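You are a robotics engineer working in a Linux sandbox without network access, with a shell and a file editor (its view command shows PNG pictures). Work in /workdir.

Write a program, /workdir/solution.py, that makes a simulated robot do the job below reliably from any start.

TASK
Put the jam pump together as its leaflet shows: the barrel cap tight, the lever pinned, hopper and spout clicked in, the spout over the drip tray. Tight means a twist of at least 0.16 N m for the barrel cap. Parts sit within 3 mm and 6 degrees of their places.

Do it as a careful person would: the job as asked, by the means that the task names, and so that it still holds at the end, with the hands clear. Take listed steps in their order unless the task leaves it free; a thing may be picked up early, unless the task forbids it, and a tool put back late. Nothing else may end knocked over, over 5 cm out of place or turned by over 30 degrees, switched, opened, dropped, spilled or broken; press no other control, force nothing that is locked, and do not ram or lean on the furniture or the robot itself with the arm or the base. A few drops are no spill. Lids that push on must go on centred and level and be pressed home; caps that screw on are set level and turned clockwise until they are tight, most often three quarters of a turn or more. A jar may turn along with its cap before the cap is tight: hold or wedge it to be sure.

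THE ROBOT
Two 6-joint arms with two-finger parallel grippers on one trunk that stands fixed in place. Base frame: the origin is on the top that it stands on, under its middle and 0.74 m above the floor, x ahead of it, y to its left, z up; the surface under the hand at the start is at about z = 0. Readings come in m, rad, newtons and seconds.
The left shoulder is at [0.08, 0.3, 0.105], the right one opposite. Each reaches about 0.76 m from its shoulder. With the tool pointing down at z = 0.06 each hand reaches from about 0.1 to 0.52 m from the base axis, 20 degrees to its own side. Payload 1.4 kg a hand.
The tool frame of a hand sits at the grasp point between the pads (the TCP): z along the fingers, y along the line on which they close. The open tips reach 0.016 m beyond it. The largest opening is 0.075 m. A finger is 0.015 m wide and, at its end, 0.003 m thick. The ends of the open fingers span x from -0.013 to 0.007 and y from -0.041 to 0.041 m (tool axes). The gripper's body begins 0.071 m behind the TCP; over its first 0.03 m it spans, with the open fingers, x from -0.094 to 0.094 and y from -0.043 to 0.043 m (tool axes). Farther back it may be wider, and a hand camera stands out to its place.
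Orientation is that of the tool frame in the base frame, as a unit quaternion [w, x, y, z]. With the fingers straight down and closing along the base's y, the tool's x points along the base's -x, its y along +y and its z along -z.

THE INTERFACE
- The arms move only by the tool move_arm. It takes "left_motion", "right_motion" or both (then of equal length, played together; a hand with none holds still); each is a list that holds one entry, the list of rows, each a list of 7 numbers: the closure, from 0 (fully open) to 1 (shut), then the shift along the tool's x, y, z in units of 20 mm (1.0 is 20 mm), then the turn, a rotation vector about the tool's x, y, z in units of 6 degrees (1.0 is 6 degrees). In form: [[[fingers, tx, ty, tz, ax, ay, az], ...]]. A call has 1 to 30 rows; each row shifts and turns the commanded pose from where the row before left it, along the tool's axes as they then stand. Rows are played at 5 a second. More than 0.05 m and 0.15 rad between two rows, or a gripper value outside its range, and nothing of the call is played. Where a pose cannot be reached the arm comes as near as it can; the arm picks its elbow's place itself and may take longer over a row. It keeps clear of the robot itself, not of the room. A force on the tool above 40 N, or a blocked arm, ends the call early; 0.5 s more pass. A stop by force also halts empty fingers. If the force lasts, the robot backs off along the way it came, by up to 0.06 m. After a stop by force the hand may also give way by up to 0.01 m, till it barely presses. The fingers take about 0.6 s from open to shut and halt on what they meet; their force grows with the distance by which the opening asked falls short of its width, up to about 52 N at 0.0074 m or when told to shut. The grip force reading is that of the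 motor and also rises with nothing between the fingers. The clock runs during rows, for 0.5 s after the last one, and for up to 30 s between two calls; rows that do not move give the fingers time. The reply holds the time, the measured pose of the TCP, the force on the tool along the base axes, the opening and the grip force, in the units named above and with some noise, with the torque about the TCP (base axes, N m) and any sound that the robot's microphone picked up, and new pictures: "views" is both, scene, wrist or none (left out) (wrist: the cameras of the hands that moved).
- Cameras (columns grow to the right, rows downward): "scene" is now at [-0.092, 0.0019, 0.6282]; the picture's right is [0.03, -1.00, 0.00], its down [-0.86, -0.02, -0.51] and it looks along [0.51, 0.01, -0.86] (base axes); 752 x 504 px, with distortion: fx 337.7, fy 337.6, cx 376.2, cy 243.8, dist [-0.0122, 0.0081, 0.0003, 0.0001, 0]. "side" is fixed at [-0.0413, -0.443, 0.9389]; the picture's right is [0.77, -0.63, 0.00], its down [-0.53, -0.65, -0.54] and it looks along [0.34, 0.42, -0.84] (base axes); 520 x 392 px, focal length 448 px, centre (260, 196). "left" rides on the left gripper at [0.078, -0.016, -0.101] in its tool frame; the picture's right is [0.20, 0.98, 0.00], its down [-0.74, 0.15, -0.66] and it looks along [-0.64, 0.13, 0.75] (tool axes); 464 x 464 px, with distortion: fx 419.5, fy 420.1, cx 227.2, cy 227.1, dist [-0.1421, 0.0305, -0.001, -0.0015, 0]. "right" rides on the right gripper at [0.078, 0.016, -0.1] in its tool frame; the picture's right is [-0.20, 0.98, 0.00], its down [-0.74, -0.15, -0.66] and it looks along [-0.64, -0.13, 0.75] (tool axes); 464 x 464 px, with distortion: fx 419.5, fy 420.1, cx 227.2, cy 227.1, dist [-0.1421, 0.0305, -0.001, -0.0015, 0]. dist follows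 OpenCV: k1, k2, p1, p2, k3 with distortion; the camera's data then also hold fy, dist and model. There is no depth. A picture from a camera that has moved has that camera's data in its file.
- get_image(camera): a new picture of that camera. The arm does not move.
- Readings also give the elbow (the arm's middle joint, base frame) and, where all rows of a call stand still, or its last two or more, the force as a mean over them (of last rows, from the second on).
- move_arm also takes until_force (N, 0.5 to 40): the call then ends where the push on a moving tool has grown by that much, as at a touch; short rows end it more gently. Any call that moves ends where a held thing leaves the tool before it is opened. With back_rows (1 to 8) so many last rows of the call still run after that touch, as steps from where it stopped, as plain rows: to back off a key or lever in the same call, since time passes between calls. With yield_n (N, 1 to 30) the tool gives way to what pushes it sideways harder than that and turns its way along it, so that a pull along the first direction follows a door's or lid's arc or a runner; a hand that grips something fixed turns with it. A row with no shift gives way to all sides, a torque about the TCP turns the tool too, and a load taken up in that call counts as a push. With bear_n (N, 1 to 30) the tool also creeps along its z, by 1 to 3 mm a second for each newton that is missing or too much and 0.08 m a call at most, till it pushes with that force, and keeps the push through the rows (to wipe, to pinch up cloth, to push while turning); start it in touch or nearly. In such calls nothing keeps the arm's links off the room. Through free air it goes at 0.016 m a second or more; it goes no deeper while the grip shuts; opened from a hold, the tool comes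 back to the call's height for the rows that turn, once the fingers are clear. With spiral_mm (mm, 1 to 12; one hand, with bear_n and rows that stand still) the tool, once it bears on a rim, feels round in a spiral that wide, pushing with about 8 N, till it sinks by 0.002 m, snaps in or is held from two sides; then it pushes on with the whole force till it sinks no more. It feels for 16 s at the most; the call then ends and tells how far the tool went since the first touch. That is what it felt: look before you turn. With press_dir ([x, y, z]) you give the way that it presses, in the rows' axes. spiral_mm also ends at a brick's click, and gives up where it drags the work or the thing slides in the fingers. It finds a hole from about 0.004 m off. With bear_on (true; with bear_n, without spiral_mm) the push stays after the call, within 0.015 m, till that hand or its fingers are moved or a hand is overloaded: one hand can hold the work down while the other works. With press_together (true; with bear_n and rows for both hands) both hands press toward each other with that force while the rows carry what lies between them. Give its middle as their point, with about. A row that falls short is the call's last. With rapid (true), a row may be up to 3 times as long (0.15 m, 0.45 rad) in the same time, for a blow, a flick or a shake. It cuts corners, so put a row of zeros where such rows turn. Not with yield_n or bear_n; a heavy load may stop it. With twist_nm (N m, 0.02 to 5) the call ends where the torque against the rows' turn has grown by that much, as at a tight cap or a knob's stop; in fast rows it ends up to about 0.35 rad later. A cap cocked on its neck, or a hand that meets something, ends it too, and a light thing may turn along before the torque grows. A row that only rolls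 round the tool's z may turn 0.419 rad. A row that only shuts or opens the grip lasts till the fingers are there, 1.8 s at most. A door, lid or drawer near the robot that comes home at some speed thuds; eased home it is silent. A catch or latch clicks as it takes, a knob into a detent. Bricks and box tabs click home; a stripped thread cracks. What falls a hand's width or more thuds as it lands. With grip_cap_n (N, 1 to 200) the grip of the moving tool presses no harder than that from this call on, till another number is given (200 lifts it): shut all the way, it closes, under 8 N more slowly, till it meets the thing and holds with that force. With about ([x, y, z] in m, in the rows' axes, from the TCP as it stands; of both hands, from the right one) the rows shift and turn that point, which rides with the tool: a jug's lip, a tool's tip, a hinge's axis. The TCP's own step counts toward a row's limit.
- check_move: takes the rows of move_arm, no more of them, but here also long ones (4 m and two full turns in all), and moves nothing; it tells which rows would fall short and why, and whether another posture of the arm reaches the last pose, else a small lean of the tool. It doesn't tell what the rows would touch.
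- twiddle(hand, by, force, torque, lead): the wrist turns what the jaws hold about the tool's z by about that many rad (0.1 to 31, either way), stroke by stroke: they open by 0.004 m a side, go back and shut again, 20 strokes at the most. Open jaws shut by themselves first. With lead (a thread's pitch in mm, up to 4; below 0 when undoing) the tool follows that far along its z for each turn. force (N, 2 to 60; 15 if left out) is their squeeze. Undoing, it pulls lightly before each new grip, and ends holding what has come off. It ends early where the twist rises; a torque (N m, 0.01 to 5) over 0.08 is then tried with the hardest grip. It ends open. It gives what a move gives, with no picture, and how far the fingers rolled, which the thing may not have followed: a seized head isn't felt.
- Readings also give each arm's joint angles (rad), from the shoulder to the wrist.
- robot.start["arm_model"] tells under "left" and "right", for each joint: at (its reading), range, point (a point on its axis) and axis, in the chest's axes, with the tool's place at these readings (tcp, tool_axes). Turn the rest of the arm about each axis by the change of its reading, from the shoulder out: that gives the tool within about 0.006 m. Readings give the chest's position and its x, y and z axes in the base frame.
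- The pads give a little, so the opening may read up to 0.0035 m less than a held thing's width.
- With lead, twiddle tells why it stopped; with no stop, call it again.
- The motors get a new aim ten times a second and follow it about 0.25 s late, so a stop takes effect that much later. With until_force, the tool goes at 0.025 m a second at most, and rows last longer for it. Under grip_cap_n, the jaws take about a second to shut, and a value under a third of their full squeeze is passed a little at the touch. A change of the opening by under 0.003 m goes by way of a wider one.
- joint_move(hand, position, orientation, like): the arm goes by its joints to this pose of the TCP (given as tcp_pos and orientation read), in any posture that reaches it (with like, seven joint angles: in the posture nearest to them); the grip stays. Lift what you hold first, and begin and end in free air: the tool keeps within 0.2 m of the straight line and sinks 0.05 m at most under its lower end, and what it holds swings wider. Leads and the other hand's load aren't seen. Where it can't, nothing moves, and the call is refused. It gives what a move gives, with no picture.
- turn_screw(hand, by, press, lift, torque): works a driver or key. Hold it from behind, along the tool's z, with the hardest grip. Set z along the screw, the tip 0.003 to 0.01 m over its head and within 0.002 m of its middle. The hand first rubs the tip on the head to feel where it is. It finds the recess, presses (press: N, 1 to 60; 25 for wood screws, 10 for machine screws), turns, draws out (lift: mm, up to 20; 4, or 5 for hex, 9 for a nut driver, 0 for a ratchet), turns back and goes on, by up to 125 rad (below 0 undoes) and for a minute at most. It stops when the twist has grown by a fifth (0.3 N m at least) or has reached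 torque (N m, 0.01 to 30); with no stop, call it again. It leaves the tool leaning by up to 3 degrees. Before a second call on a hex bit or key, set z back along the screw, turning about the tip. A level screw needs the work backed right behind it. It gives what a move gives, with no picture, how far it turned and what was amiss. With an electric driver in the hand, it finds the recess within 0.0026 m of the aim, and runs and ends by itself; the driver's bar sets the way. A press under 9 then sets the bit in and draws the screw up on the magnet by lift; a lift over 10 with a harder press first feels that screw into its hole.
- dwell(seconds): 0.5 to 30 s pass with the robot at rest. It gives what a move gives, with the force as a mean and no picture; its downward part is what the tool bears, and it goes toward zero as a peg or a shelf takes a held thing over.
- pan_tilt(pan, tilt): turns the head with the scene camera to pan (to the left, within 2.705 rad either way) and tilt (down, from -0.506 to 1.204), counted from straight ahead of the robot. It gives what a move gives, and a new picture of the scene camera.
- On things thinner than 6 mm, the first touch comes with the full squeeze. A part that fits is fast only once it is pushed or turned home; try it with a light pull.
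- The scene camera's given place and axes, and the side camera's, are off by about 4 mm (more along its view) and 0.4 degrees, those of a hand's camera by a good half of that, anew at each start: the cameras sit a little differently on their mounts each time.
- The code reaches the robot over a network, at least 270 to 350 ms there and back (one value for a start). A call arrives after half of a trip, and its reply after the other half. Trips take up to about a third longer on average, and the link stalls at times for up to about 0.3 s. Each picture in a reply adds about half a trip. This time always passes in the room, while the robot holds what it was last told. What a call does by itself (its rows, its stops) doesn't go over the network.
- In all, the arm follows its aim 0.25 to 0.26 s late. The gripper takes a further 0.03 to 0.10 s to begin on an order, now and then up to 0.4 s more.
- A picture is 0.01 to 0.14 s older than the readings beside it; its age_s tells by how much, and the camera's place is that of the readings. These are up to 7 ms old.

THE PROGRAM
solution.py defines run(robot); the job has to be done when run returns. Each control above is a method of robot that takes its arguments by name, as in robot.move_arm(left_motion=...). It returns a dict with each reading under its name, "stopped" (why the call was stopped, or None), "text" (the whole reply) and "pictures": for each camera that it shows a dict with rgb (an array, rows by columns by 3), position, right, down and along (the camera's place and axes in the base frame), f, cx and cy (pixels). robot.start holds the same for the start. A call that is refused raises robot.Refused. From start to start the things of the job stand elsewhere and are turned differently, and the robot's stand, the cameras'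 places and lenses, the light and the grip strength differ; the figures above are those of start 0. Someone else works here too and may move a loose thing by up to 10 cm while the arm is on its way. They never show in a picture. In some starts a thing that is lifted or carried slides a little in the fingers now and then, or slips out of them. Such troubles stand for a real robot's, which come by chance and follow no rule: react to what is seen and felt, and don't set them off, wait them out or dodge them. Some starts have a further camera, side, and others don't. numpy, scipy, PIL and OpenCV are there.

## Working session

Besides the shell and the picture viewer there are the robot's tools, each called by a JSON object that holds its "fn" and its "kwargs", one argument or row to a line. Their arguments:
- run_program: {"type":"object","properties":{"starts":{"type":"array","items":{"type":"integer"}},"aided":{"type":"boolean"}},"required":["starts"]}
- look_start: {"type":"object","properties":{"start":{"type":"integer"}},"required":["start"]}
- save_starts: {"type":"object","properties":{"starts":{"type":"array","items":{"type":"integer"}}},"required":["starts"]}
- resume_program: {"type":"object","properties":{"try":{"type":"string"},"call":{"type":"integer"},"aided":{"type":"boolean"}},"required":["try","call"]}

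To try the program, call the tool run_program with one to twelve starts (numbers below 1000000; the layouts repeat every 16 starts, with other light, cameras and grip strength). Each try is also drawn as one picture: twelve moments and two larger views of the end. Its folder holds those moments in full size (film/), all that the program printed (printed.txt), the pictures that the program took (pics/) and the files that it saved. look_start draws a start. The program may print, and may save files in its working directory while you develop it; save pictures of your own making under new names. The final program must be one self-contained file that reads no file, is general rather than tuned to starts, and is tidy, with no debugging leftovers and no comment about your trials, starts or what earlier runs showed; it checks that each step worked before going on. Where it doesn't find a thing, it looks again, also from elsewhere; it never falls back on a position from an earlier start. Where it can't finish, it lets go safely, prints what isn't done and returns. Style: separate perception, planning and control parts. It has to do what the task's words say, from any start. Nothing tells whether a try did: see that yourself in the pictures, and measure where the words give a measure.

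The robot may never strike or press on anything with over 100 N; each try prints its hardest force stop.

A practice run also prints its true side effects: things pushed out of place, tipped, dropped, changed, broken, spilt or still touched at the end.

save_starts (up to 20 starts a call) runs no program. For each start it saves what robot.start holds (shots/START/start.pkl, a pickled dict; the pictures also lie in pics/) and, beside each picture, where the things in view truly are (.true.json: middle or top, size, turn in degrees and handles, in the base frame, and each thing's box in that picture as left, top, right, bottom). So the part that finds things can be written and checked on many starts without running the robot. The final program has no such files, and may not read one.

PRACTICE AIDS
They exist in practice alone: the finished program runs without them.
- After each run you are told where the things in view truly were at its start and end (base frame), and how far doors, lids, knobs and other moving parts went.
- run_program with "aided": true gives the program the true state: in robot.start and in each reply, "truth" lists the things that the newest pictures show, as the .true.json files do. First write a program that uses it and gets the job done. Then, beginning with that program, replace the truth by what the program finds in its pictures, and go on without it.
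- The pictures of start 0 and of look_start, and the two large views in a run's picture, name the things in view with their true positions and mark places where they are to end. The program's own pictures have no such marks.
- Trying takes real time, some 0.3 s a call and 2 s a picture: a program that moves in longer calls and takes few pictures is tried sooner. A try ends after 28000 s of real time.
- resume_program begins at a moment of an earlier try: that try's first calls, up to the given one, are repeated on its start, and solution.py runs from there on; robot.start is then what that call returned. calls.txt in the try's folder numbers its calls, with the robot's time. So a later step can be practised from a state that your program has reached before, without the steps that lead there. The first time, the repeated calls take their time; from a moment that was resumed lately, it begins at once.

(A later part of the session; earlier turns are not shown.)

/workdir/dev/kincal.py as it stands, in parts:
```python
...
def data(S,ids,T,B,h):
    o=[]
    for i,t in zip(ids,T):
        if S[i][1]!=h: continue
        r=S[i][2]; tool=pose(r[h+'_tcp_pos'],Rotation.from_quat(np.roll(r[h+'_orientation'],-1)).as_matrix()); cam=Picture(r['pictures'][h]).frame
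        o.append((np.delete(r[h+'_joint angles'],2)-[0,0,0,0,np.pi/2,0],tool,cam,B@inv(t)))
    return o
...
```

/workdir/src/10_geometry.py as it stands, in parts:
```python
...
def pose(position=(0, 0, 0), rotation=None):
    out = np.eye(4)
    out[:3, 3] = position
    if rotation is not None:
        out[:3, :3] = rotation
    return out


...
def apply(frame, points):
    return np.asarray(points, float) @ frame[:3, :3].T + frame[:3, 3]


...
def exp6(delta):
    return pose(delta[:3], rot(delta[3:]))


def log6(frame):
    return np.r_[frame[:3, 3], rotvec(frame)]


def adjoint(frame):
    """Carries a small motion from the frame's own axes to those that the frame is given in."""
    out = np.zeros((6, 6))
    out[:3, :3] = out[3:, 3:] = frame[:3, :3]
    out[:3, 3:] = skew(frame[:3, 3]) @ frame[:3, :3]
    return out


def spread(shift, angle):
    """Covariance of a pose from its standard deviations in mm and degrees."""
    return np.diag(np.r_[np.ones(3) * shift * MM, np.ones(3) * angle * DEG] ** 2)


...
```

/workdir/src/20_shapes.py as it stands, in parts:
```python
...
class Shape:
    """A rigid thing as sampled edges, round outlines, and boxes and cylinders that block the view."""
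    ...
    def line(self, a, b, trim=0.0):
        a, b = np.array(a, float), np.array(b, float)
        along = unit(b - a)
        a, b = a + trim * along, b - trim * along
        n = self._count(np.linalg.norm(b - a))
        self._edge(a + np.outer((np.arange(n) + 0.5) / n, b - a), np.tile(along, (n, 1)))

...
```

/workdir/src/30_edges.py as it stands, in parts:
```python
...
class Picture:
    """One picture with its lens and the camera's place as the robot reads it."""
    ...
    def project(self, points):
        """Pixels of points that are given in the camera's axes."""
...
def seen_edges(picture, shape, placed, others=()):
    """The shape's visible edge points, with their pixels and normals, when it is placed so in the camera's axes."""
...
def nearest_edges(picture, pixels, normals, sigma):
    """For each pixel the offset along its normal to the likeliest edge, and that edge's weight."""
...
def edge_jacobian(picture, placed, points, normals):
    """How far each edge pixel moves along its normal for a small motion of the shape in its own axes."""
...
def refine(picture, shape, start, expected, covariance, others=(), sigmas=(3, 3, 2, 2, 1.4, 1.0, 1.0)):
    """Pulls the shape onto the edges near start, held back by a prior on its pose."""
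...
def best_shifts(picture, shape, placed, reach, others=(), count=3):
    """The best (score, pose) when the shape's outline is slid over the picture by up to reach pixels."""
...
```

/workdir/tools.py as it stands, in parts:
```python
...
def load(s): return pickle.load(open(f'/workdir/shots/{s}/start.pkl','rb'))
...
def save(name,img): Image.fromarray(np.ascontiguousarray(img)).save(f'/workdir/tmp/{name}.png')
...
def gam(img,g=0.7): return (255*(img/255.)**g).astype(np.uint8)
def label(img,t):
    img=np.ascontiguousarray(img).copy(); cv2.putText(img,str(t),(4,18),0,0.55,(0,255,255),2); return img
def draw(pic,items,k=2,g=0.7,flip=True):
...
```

View /workdir/tmp/a.png

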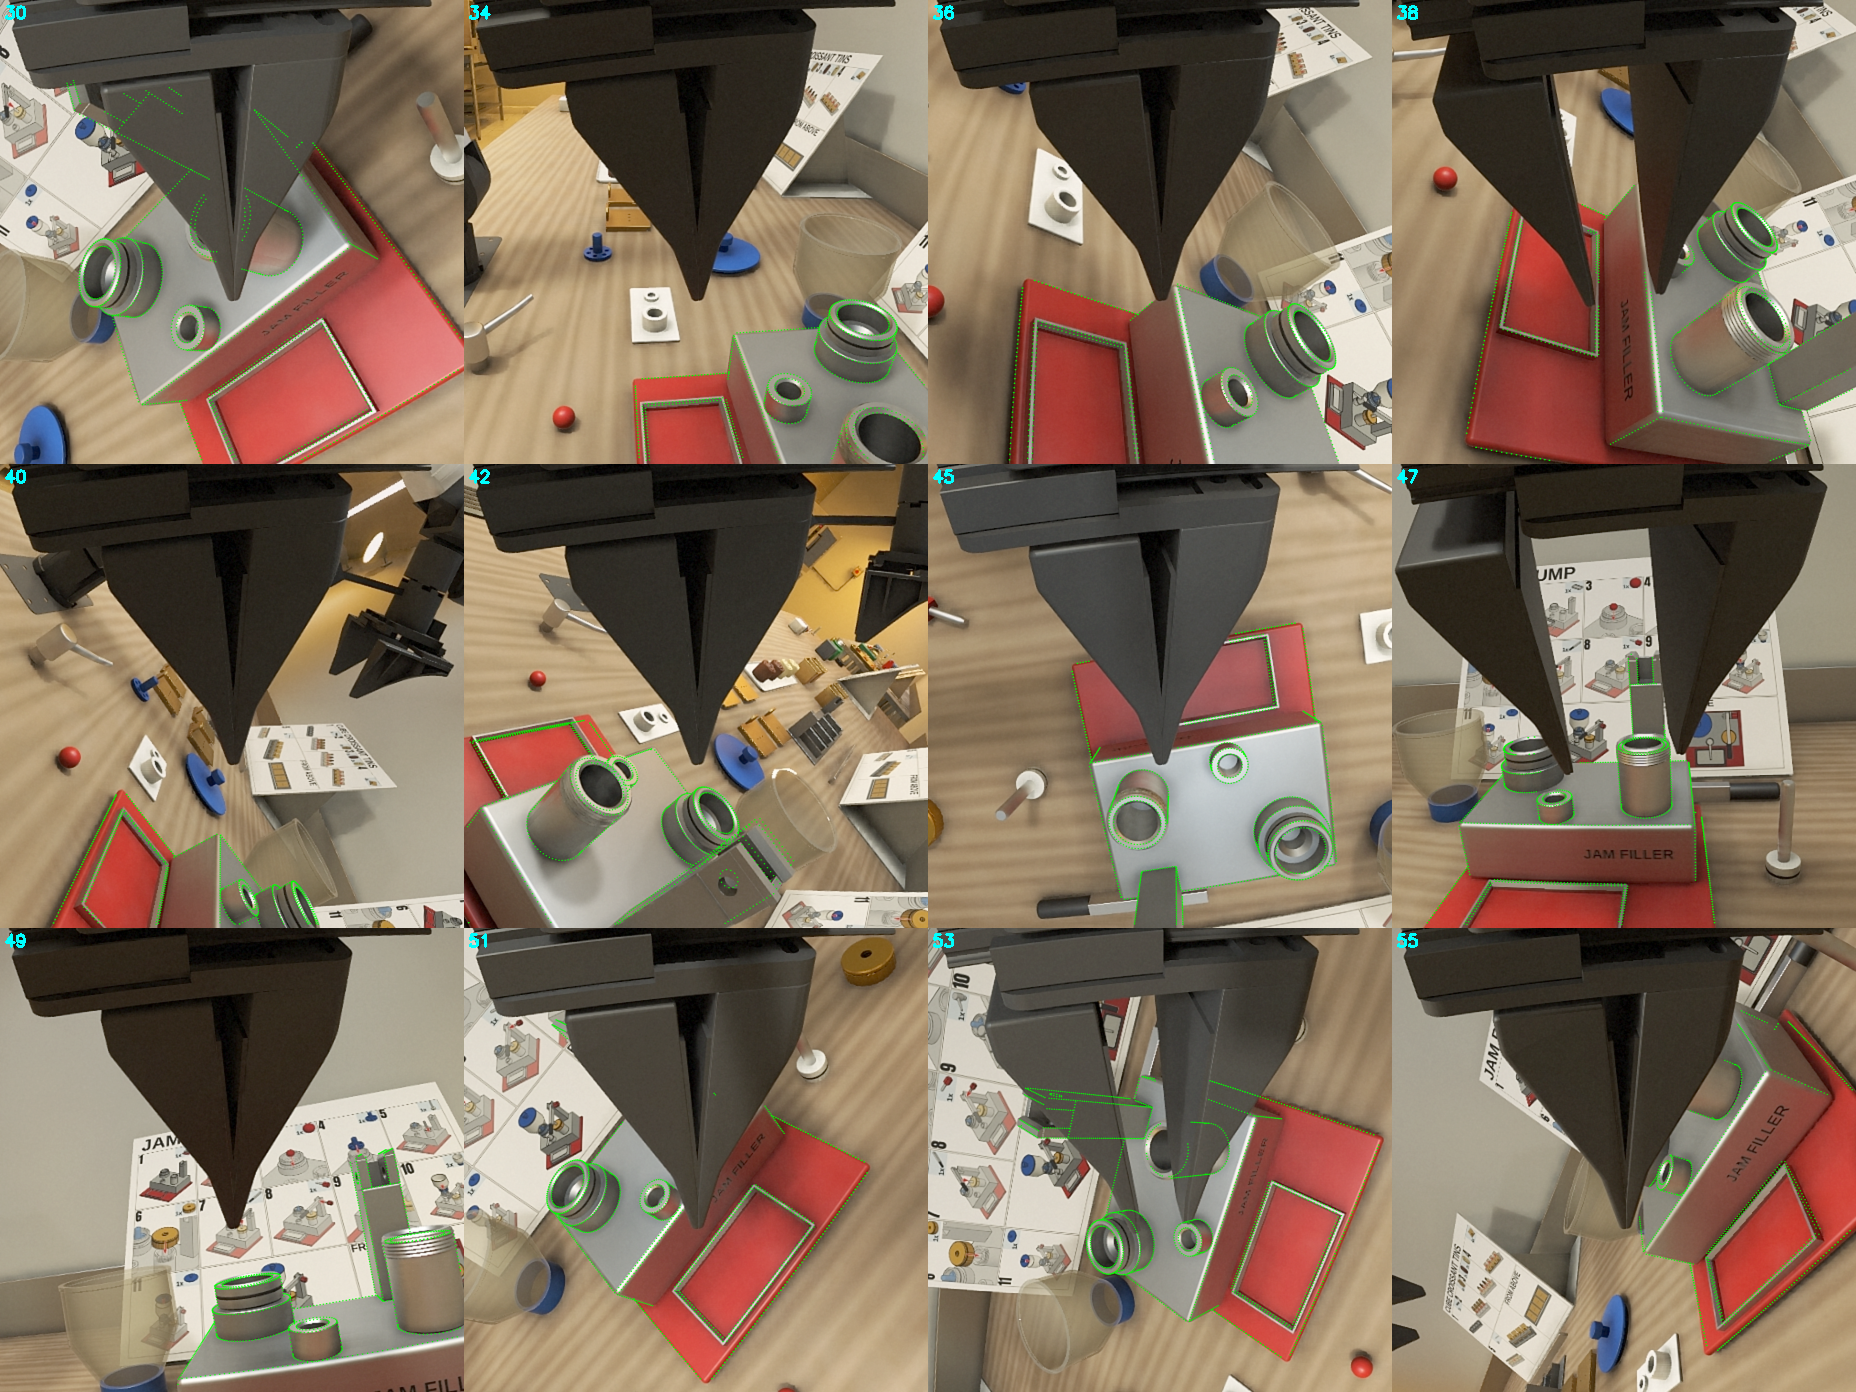

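```bash
cd /workdir; cat >> tools.py <<'E'
def rectify(pic,F,x0,x1,y0,y1,k=4,step=10,g=.5):
    "F: plane frame in camera axes; ranges in mm; picture x right, y down"
    import lib
    xs=np.arange(x0,x1,1/k);ys=np.arange(y0,y1,1/k);X,Y=np.meshgrid(xs,ys)
    px=pic.project(lib.apply(F,np.stack([X,Y,0*X],-1)/1000)).astype(np.float32)
    im=cv2.remap(gam(pic.rgb,g),px,None,cv2.INTER_CUBIC); ov=im.copy()
    for x in range(int(np.ceil(x0/step))*step,x1,step): cv2.line(ov,(int((x-x0)*k),0),(int((x-x0)*k),im.shape[0]),(0,255,0) if x else (255,0,0),1)
    for y in range(int(np.ceil(y0/step))*step,y1,step): cv2.line(ov,(0,int((y-y0)*k)),(im.shape[1],int((y-y0)*k)),(0,255,0) if y else (255,0,0),1)
    im=cv2.addWeighted(im,.7,ov,.3,0)
    for x in range(int(np.ceil(x0/step/2))*step*2,x1,step*2): cv2.putText(im,str(x),(int((x-x0)*k)-8,im.shape[0]-4),0,.4,(0,0,255),1)
    for y in range(int(np.ceil(y0/step/2))*step*2,y1,step*2): cv2.putText(im,str(y),(0,int((y-y0)*k)+4),0,.4,(0,0,255),1)
    return im
def toolpose(r,h):
    import lib
    return lib.pose(r[h+'_tcp_pos'],lib.Rotation.from_quat(np.roll(r[h+'_orientation'],-1)).as_matrix())
E
cat > tmp/v.py <<'E'
import sys; sys.path.insert(0,'/workdir')
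from dev.kincal import *
ims=[]
for i,ax,off in ((60,0,-.0375),(62,1,-0.02),(64,1,-0.02)):
    r=S6[i][2]; pic=Picture(r['pictures']['left']); t=inv(pic.frame)@toolpose(r,'right')
    F=t@(pose((0,off*-1,0),np.c_[EX,EZ,-EY]) if ax==0 else pose((off,0,0),np.c_[EY,EZ,EX]))
    ims.append(rectify(pic,F,*((-150,50) if ax==0 else (-80,80)),-230,40,k=3.6))
save('a',np.hstack(ims))
E
python3 tmp/v.py
```

```text
Traceback (most recent call last):
  File "/workdir/tmp/v.py", line 5, in <module>
    r=S6[i][2]; pic=Picture(r['pictures']['left']); t=inv(pic.frame)@toolpose(r,'right')
                                                                     ~~~~~~~~^^^^^^^^^^^
  File "/workdir/tools.py", line 43, in toolpose
    return lib.pose(r[h+'_tcp_pos'],lib.Rotation.from_quat(np.roll(r[h+'_orientation'],-1)).as_matrix())
                    ~^^^^^^^^^^^^^^
KeyError: 'right_tcp_pos'
```

View /workdir/tmp/a.png

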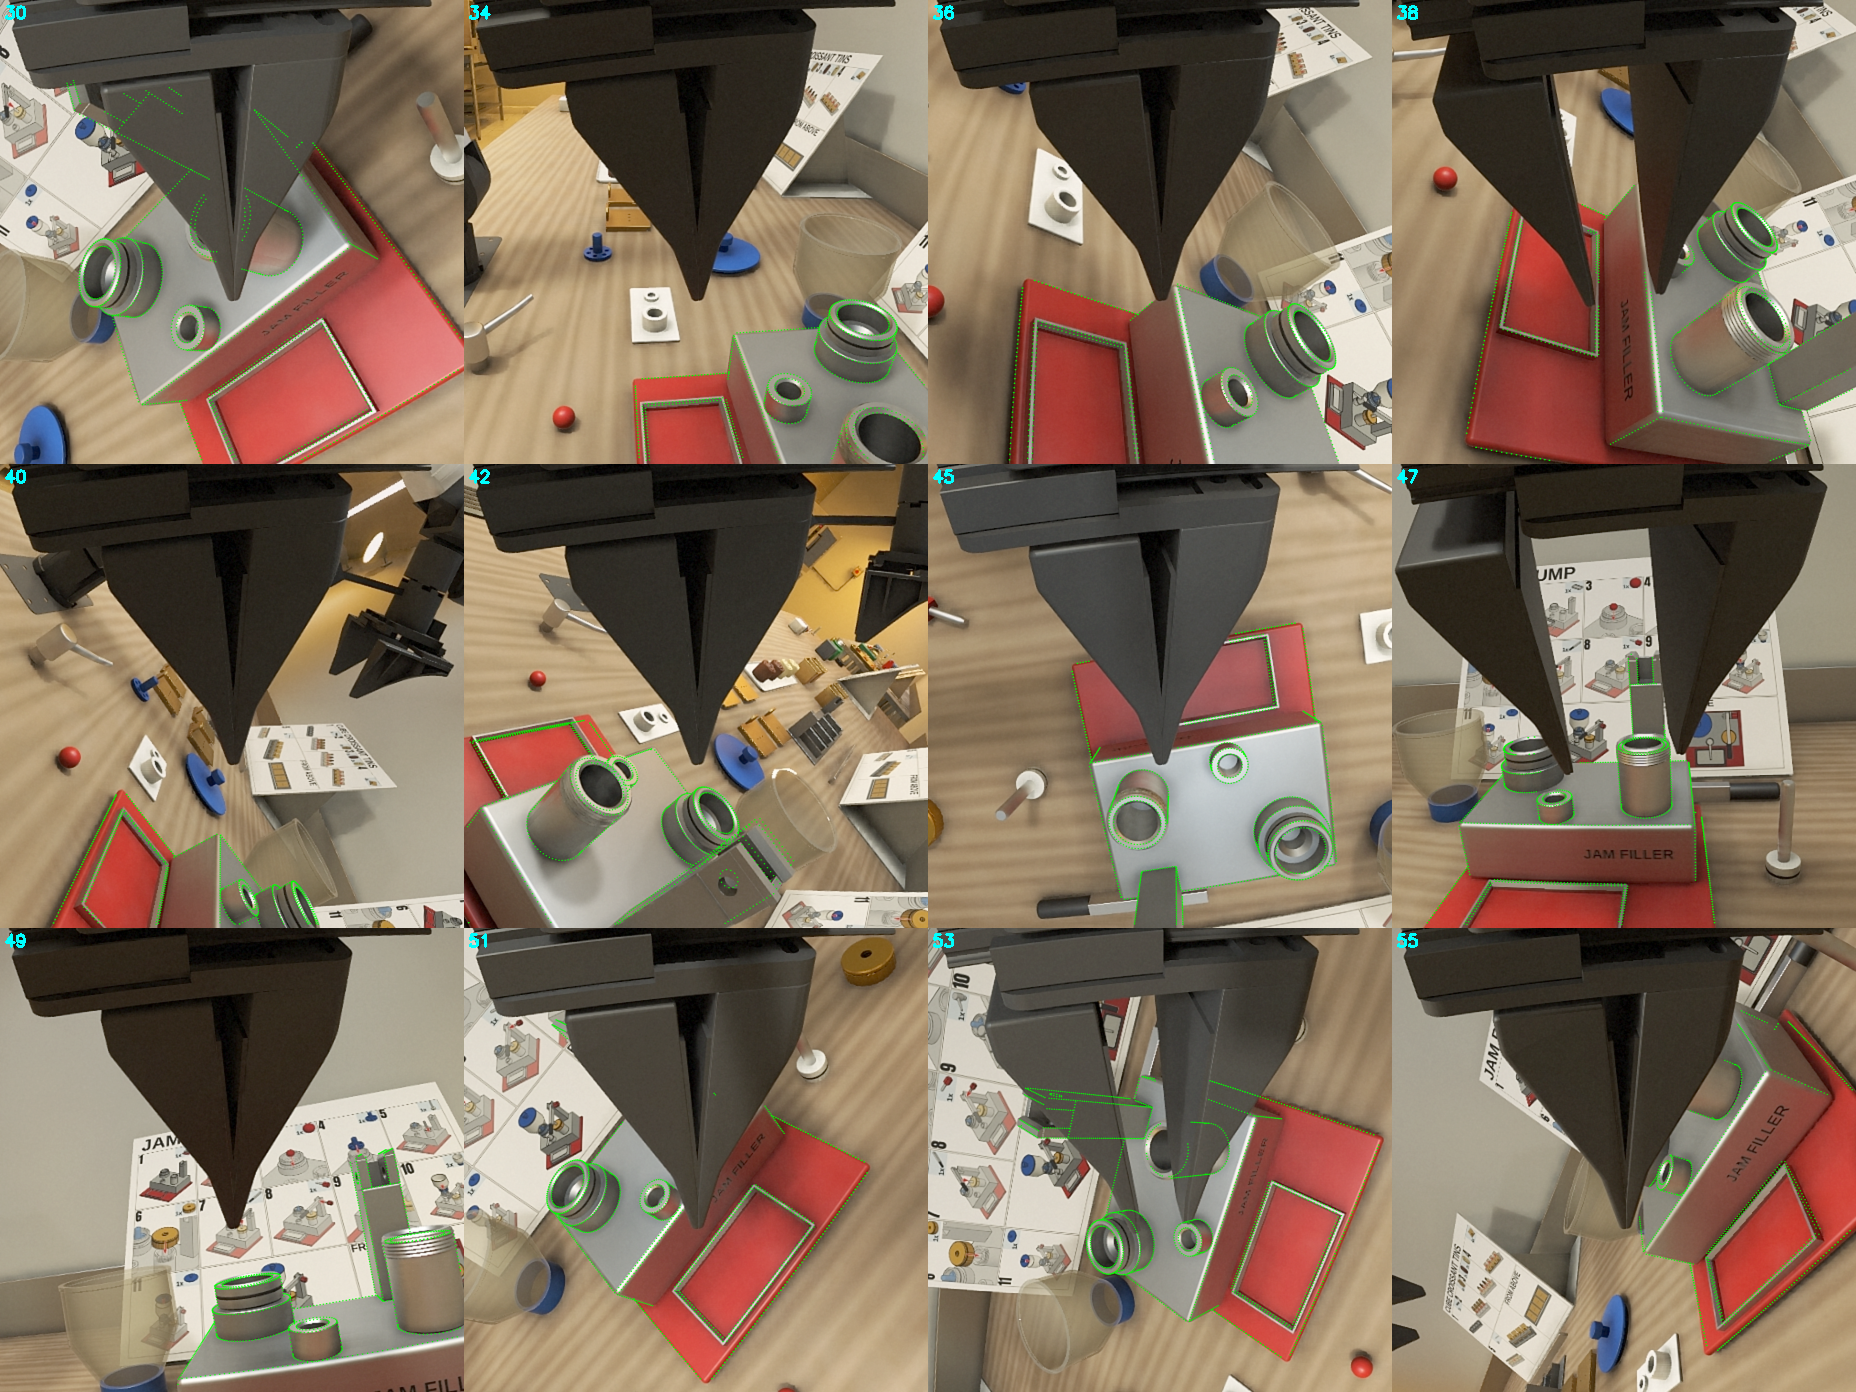

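```bash
cd /workdir
sed -i "s/toolpose(r,'right')/pose((.30,-.19,.13),rot(EZ*(0 if i==60 else 90*DEG))@np.diag([-1.,1,-1]))/" tmp/v.py; python3 tmp/v.py && echo ok
```

```text
ok
```

View /workdir/tmp/a.png

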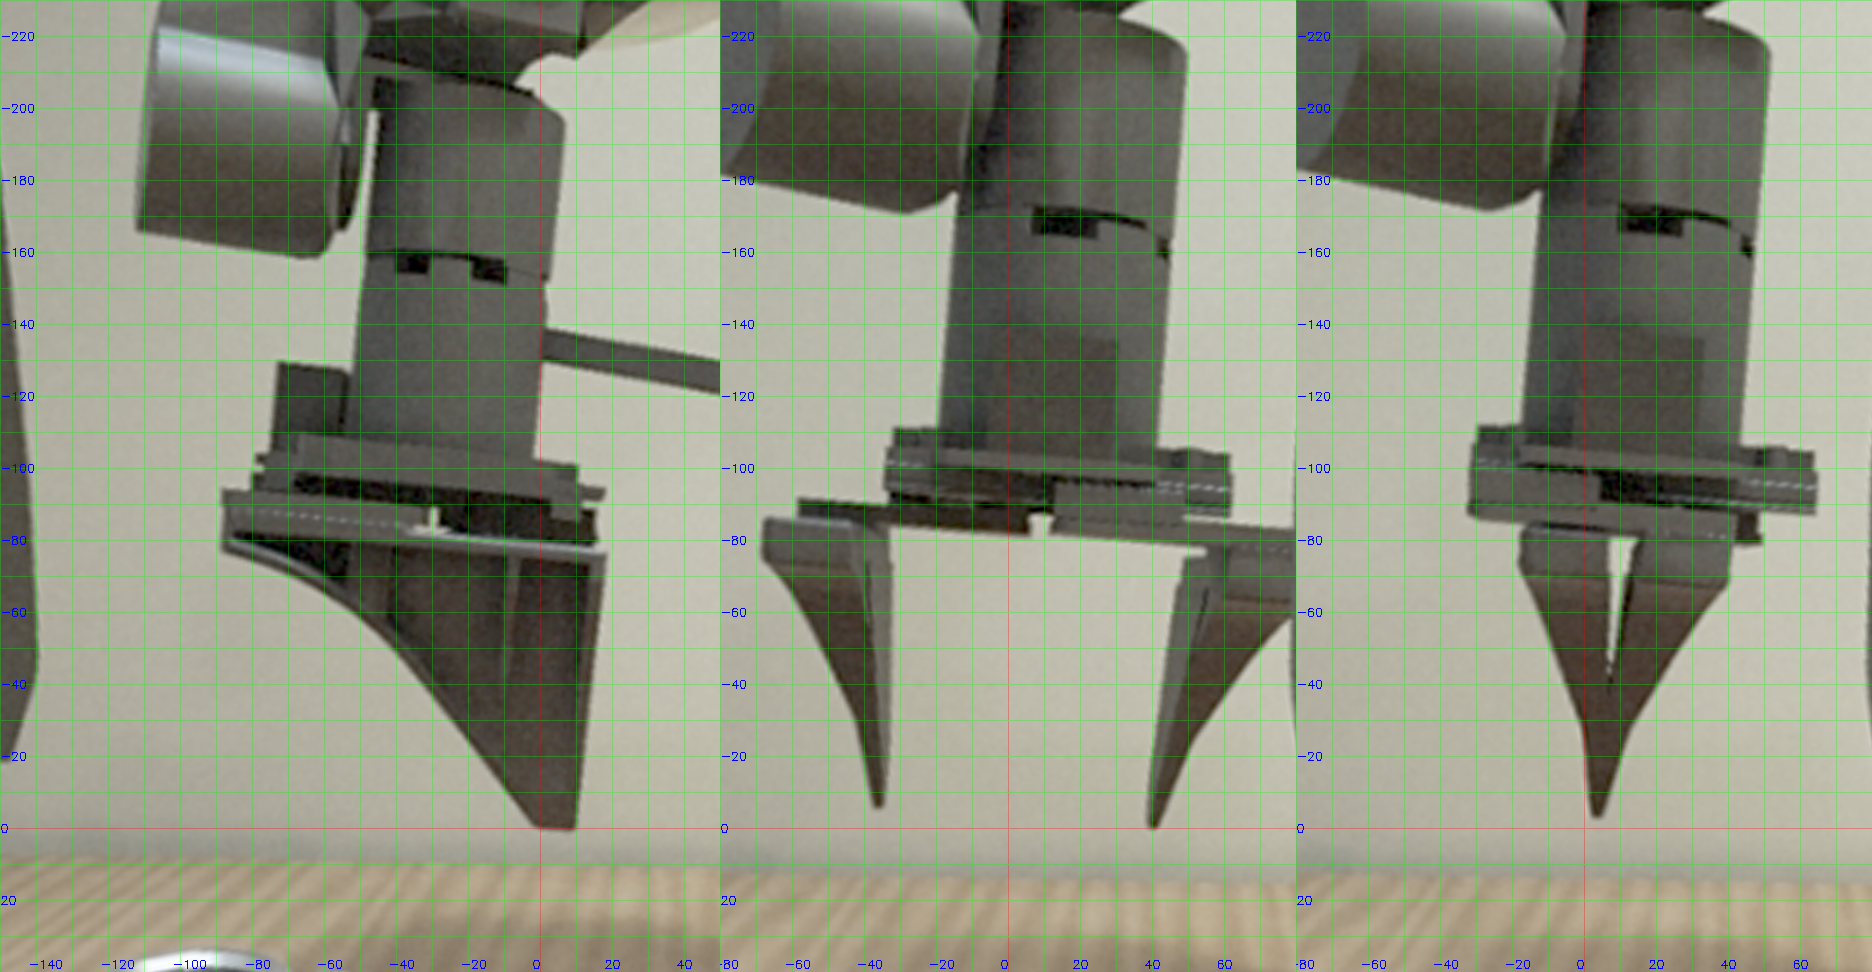

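```bash
cd /workdir
cat > dev/fitfinger.py <<'E'
import sys; sys.path.insert(0,'/workdir')
from dev.fitbase2 import *
F0=dict(x1=7,x0=-4,tz=16,ty=2.5,iy=0,ky=5.5,kz=-8,kx=7,by=25,bz=-50,bx=7,rx=-47,rz=-27,ry=0.5)
def finger(p,w,camy):
    g=type('P',(),p); s=Shape(1.5)
    for d in (-1,1):
        Y=lambda y:d*(w/2+y)
        s.line((g.x1,Y(g.ty),g.tz),(g.kx,Y(g.ky),g.kz),2); s.line((g.kx,Y(g.ky),g.kz),(g.bx,Y(g.by),g.bz),4)
        s.line((g.x1,Y(g.ty),g.tz),(g.x1,Y(g.iy),g.tz),.3)
        if d*camy<w/2-6 and w>30:
            s.line((g.x1,Y(g.iy),g.tz),(g.x0,Y(g.iy),g.tz),1.5); s.line((g.x0,Y(g.iy),g.tz),(g.rx,Y(g.ry),g.rz),3)
    return s
def item(r,h):
    pic=Picture(r['pictures'][h]); return pic,inv(pic.frame)@toolpose(r,h),r[h+'_width']*1000,16*SIDE[h]
groups=[[item(load(s),h)] for s in range(16) for h in HANDS]
for h in HANDS: groups[8+(h=='right')]+=[item(r,h) for n,hh,r in S6[:60] if hh==h][::2]
np.set_printoptions(linewidth=200,suppress=True,precision=2)
for k,h in enumerate(HANDS):
    M=np.array([log6(inv(groups[k][0][1])@g[0][1]) for g in groups[k::2]]); print(h,'given mount spread',M.std(0)*1000); print(log6(inv(groups[k][0][1]@exp6(M.mean(0)))).round(4).tolist())
    print([ (g[0][0].focal.tolist(),g[0][0].centre.tolist()) for g in groups[k::2][:4]])
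T0=[g[0][1] for g in groups]; T=[]
for g in groups:
    pic,t,w,cy=g[0]; sh=finger(F0,w,cy); cov=adjoint(inv(t))@spread(2.5,.3)@adjoint(inv(t)).T
    c=best_shifts(pic,sh,t,20,count=3); T.append(max((refine(pic,sh,x[1],t,cov,sigmas=(6,6,4,4,3,3)) for x in c),key=lambda f:f.support).placed)
P=dict(F0); names=[n for n in P if n!='iy']; n=len(names)
for sigma in (5,5,4,3,3,2,2,1.5,1.5,1,1):
    N=n+6*len(T); H=np.zeros((N,N)); b=np.zeros(N); sup=[]
    for j,g in enumerate(groups):
        t=T[j]; sl=slice(n+6*j,n+6*j+6)
        for pic,_,w,cy in g:
            sh=finger(P,w,cy); pts,px,nm,keep=seen_edges(pic,sh,t); off,wt=nearest_edges(pic,px,nm,sigma); sup.append(wt.mean())
            J=np.zeros((len(px),N)); J[:,sl]=edge_jacobian(pic,t,pts,nm)
            for k,nme in enumerate(names):
                q=finger({**P,nme:P[nme]+1e-3},w,cy).points
                if len(q)==len(keep): J[:,k]=((pic.project(apply(t,q[keep]))-px)*nm).sum(1)/1e-3
            H+=J.T*wt@J; b+=J.T*wt@off
        L=np.linalg.inv(adjoint(inv(t))@spread(2,.25)@adjoint(inv(t)).T); H[sl,sl]+=L; b[sl]+=L@log6(inv(t)@T0[j])
    H[:n,:n]+=np.eye(n)/9; b[:n]+=[(F0[k]-P[k])/9 for k in names]
    x=np.linalg.solve(H,b)
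    for k,d in zip(names,x): P[k]+=d
    T=[t@exp6(x[n+6*j:n+6*j+6]) for j,t in enumerate(T)]
print({k:round(float(v),2) for k,v in P.items()}); print(np.round(sup,2))
E_=np.array([log6(t0@inv(t))*[1e3,1e3,1e3,57.3,57.3,57.3] for t,t0 in zip(T,T0)])
for k in (0,1): print(E_[k::2].mean(0),E_[k::2].std(0))
print(E_[8:10])
E
time python3 dev/fitfinger.py
```

```text
left given mount spread [0.79 0.84 0.15 1.3  1.11 1.  ]
[0.0781, -0.0161, -0.1006, -0.5994, -0.4877, 1.304]
[([419.5, 420.1], [227.2, 227.1]), ([419.5, 420.1], [227.2, 227.1]), ([419.5, 420.1], [227.2, 227.1]), ([419.5, 420.1], [227.2, 227.1])]
right given mount spread [0.49 0.47 0.28 1.02 1.07 1.4 ]
[0.0781, 0.0163, -0.0996, -0.514, -0.633, 1.6898]
[([419.5, 420.1], [227.2, 227.1]), ([419.5, 420.1], [227.2, 227.1]), ([419.5, 420.1], [227.2, 227.1]), ([419.5, 420.1], [227.2, 227.1])]
{'x1': 6.35, 'x0': -7.56, 'tz': 16.02, 'ty': 2.07, 'iy': 0.0, 'ky': 6.24, 'kz': -13.95, 'kx': 8.06, 'by': 20.95, 'bz': -51.55, 'bx': 9.01, 'rx': -41.98, 'rz': -30.72, 'ry': 0.59}
[0.92 0.92 0.92 0.89 0.91 0.93 0.91 0.91 0.65 0.86 0.77 0.86 0.86 0.82 0.84 0.84 0.74 0.88 0.87 0.18 0.87 0.83 0.65 0.8  0.74 0.89 0.62 0.86 0.88 0.24 0.86 0.88 0.3  0.85 0.85 0.29 0.87 0.89 0.77
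 0.88 0.93 0.91 0.93 0.91 0.91 0.91 0.9  0.9  0.92 0.94 0.93 0.91 0.92 0.91 0.91 0.93 0.92 0.91 0.9  0.93 0.89 0.92]
[ 0.5  -0.56  0.35  0.08 -0.3  -0.28] [1.65 1.6  2.77 0.37 0.16 0.18]
[-0.91  0.66  0.14  0.07  0.31  0.33] [1.47 1.41 1.88 0.31 0.1  0.17]
[[ 0.25  2.68  3.44  1.45 -0.74  0.07]
 [-3.35  3.41  1.64  1.17  0.5   0.12]]
real	0m10.494s
user	0m9.618s
sys	0m0.756s
```

```bash
cd /workdir; cat >> dev/fitfinger.py <<'E'
ims=[]
for j,ks in ((8,(0,1,2,4)),(9,(0,1,2,4))):
    for k in ks:
        pic,_,w,cy=groups[j][k]; im=draw(pic,[(finger(P,w,cy),T[j],(),(0,255,0))],k=2,g=.5)
        ims.append(label(im[280:680,(150 if w>50 else 250):][:,:(600 if w>50 else 400)],w))
save('a',np.vstack([np.hstack(ims[:4])[:,:1800],np.hstack(ims[4:])[:,:1800]]))
E
python3 dev/fitfinger.py >/dev/null && echo ok
```

```text
ok
```

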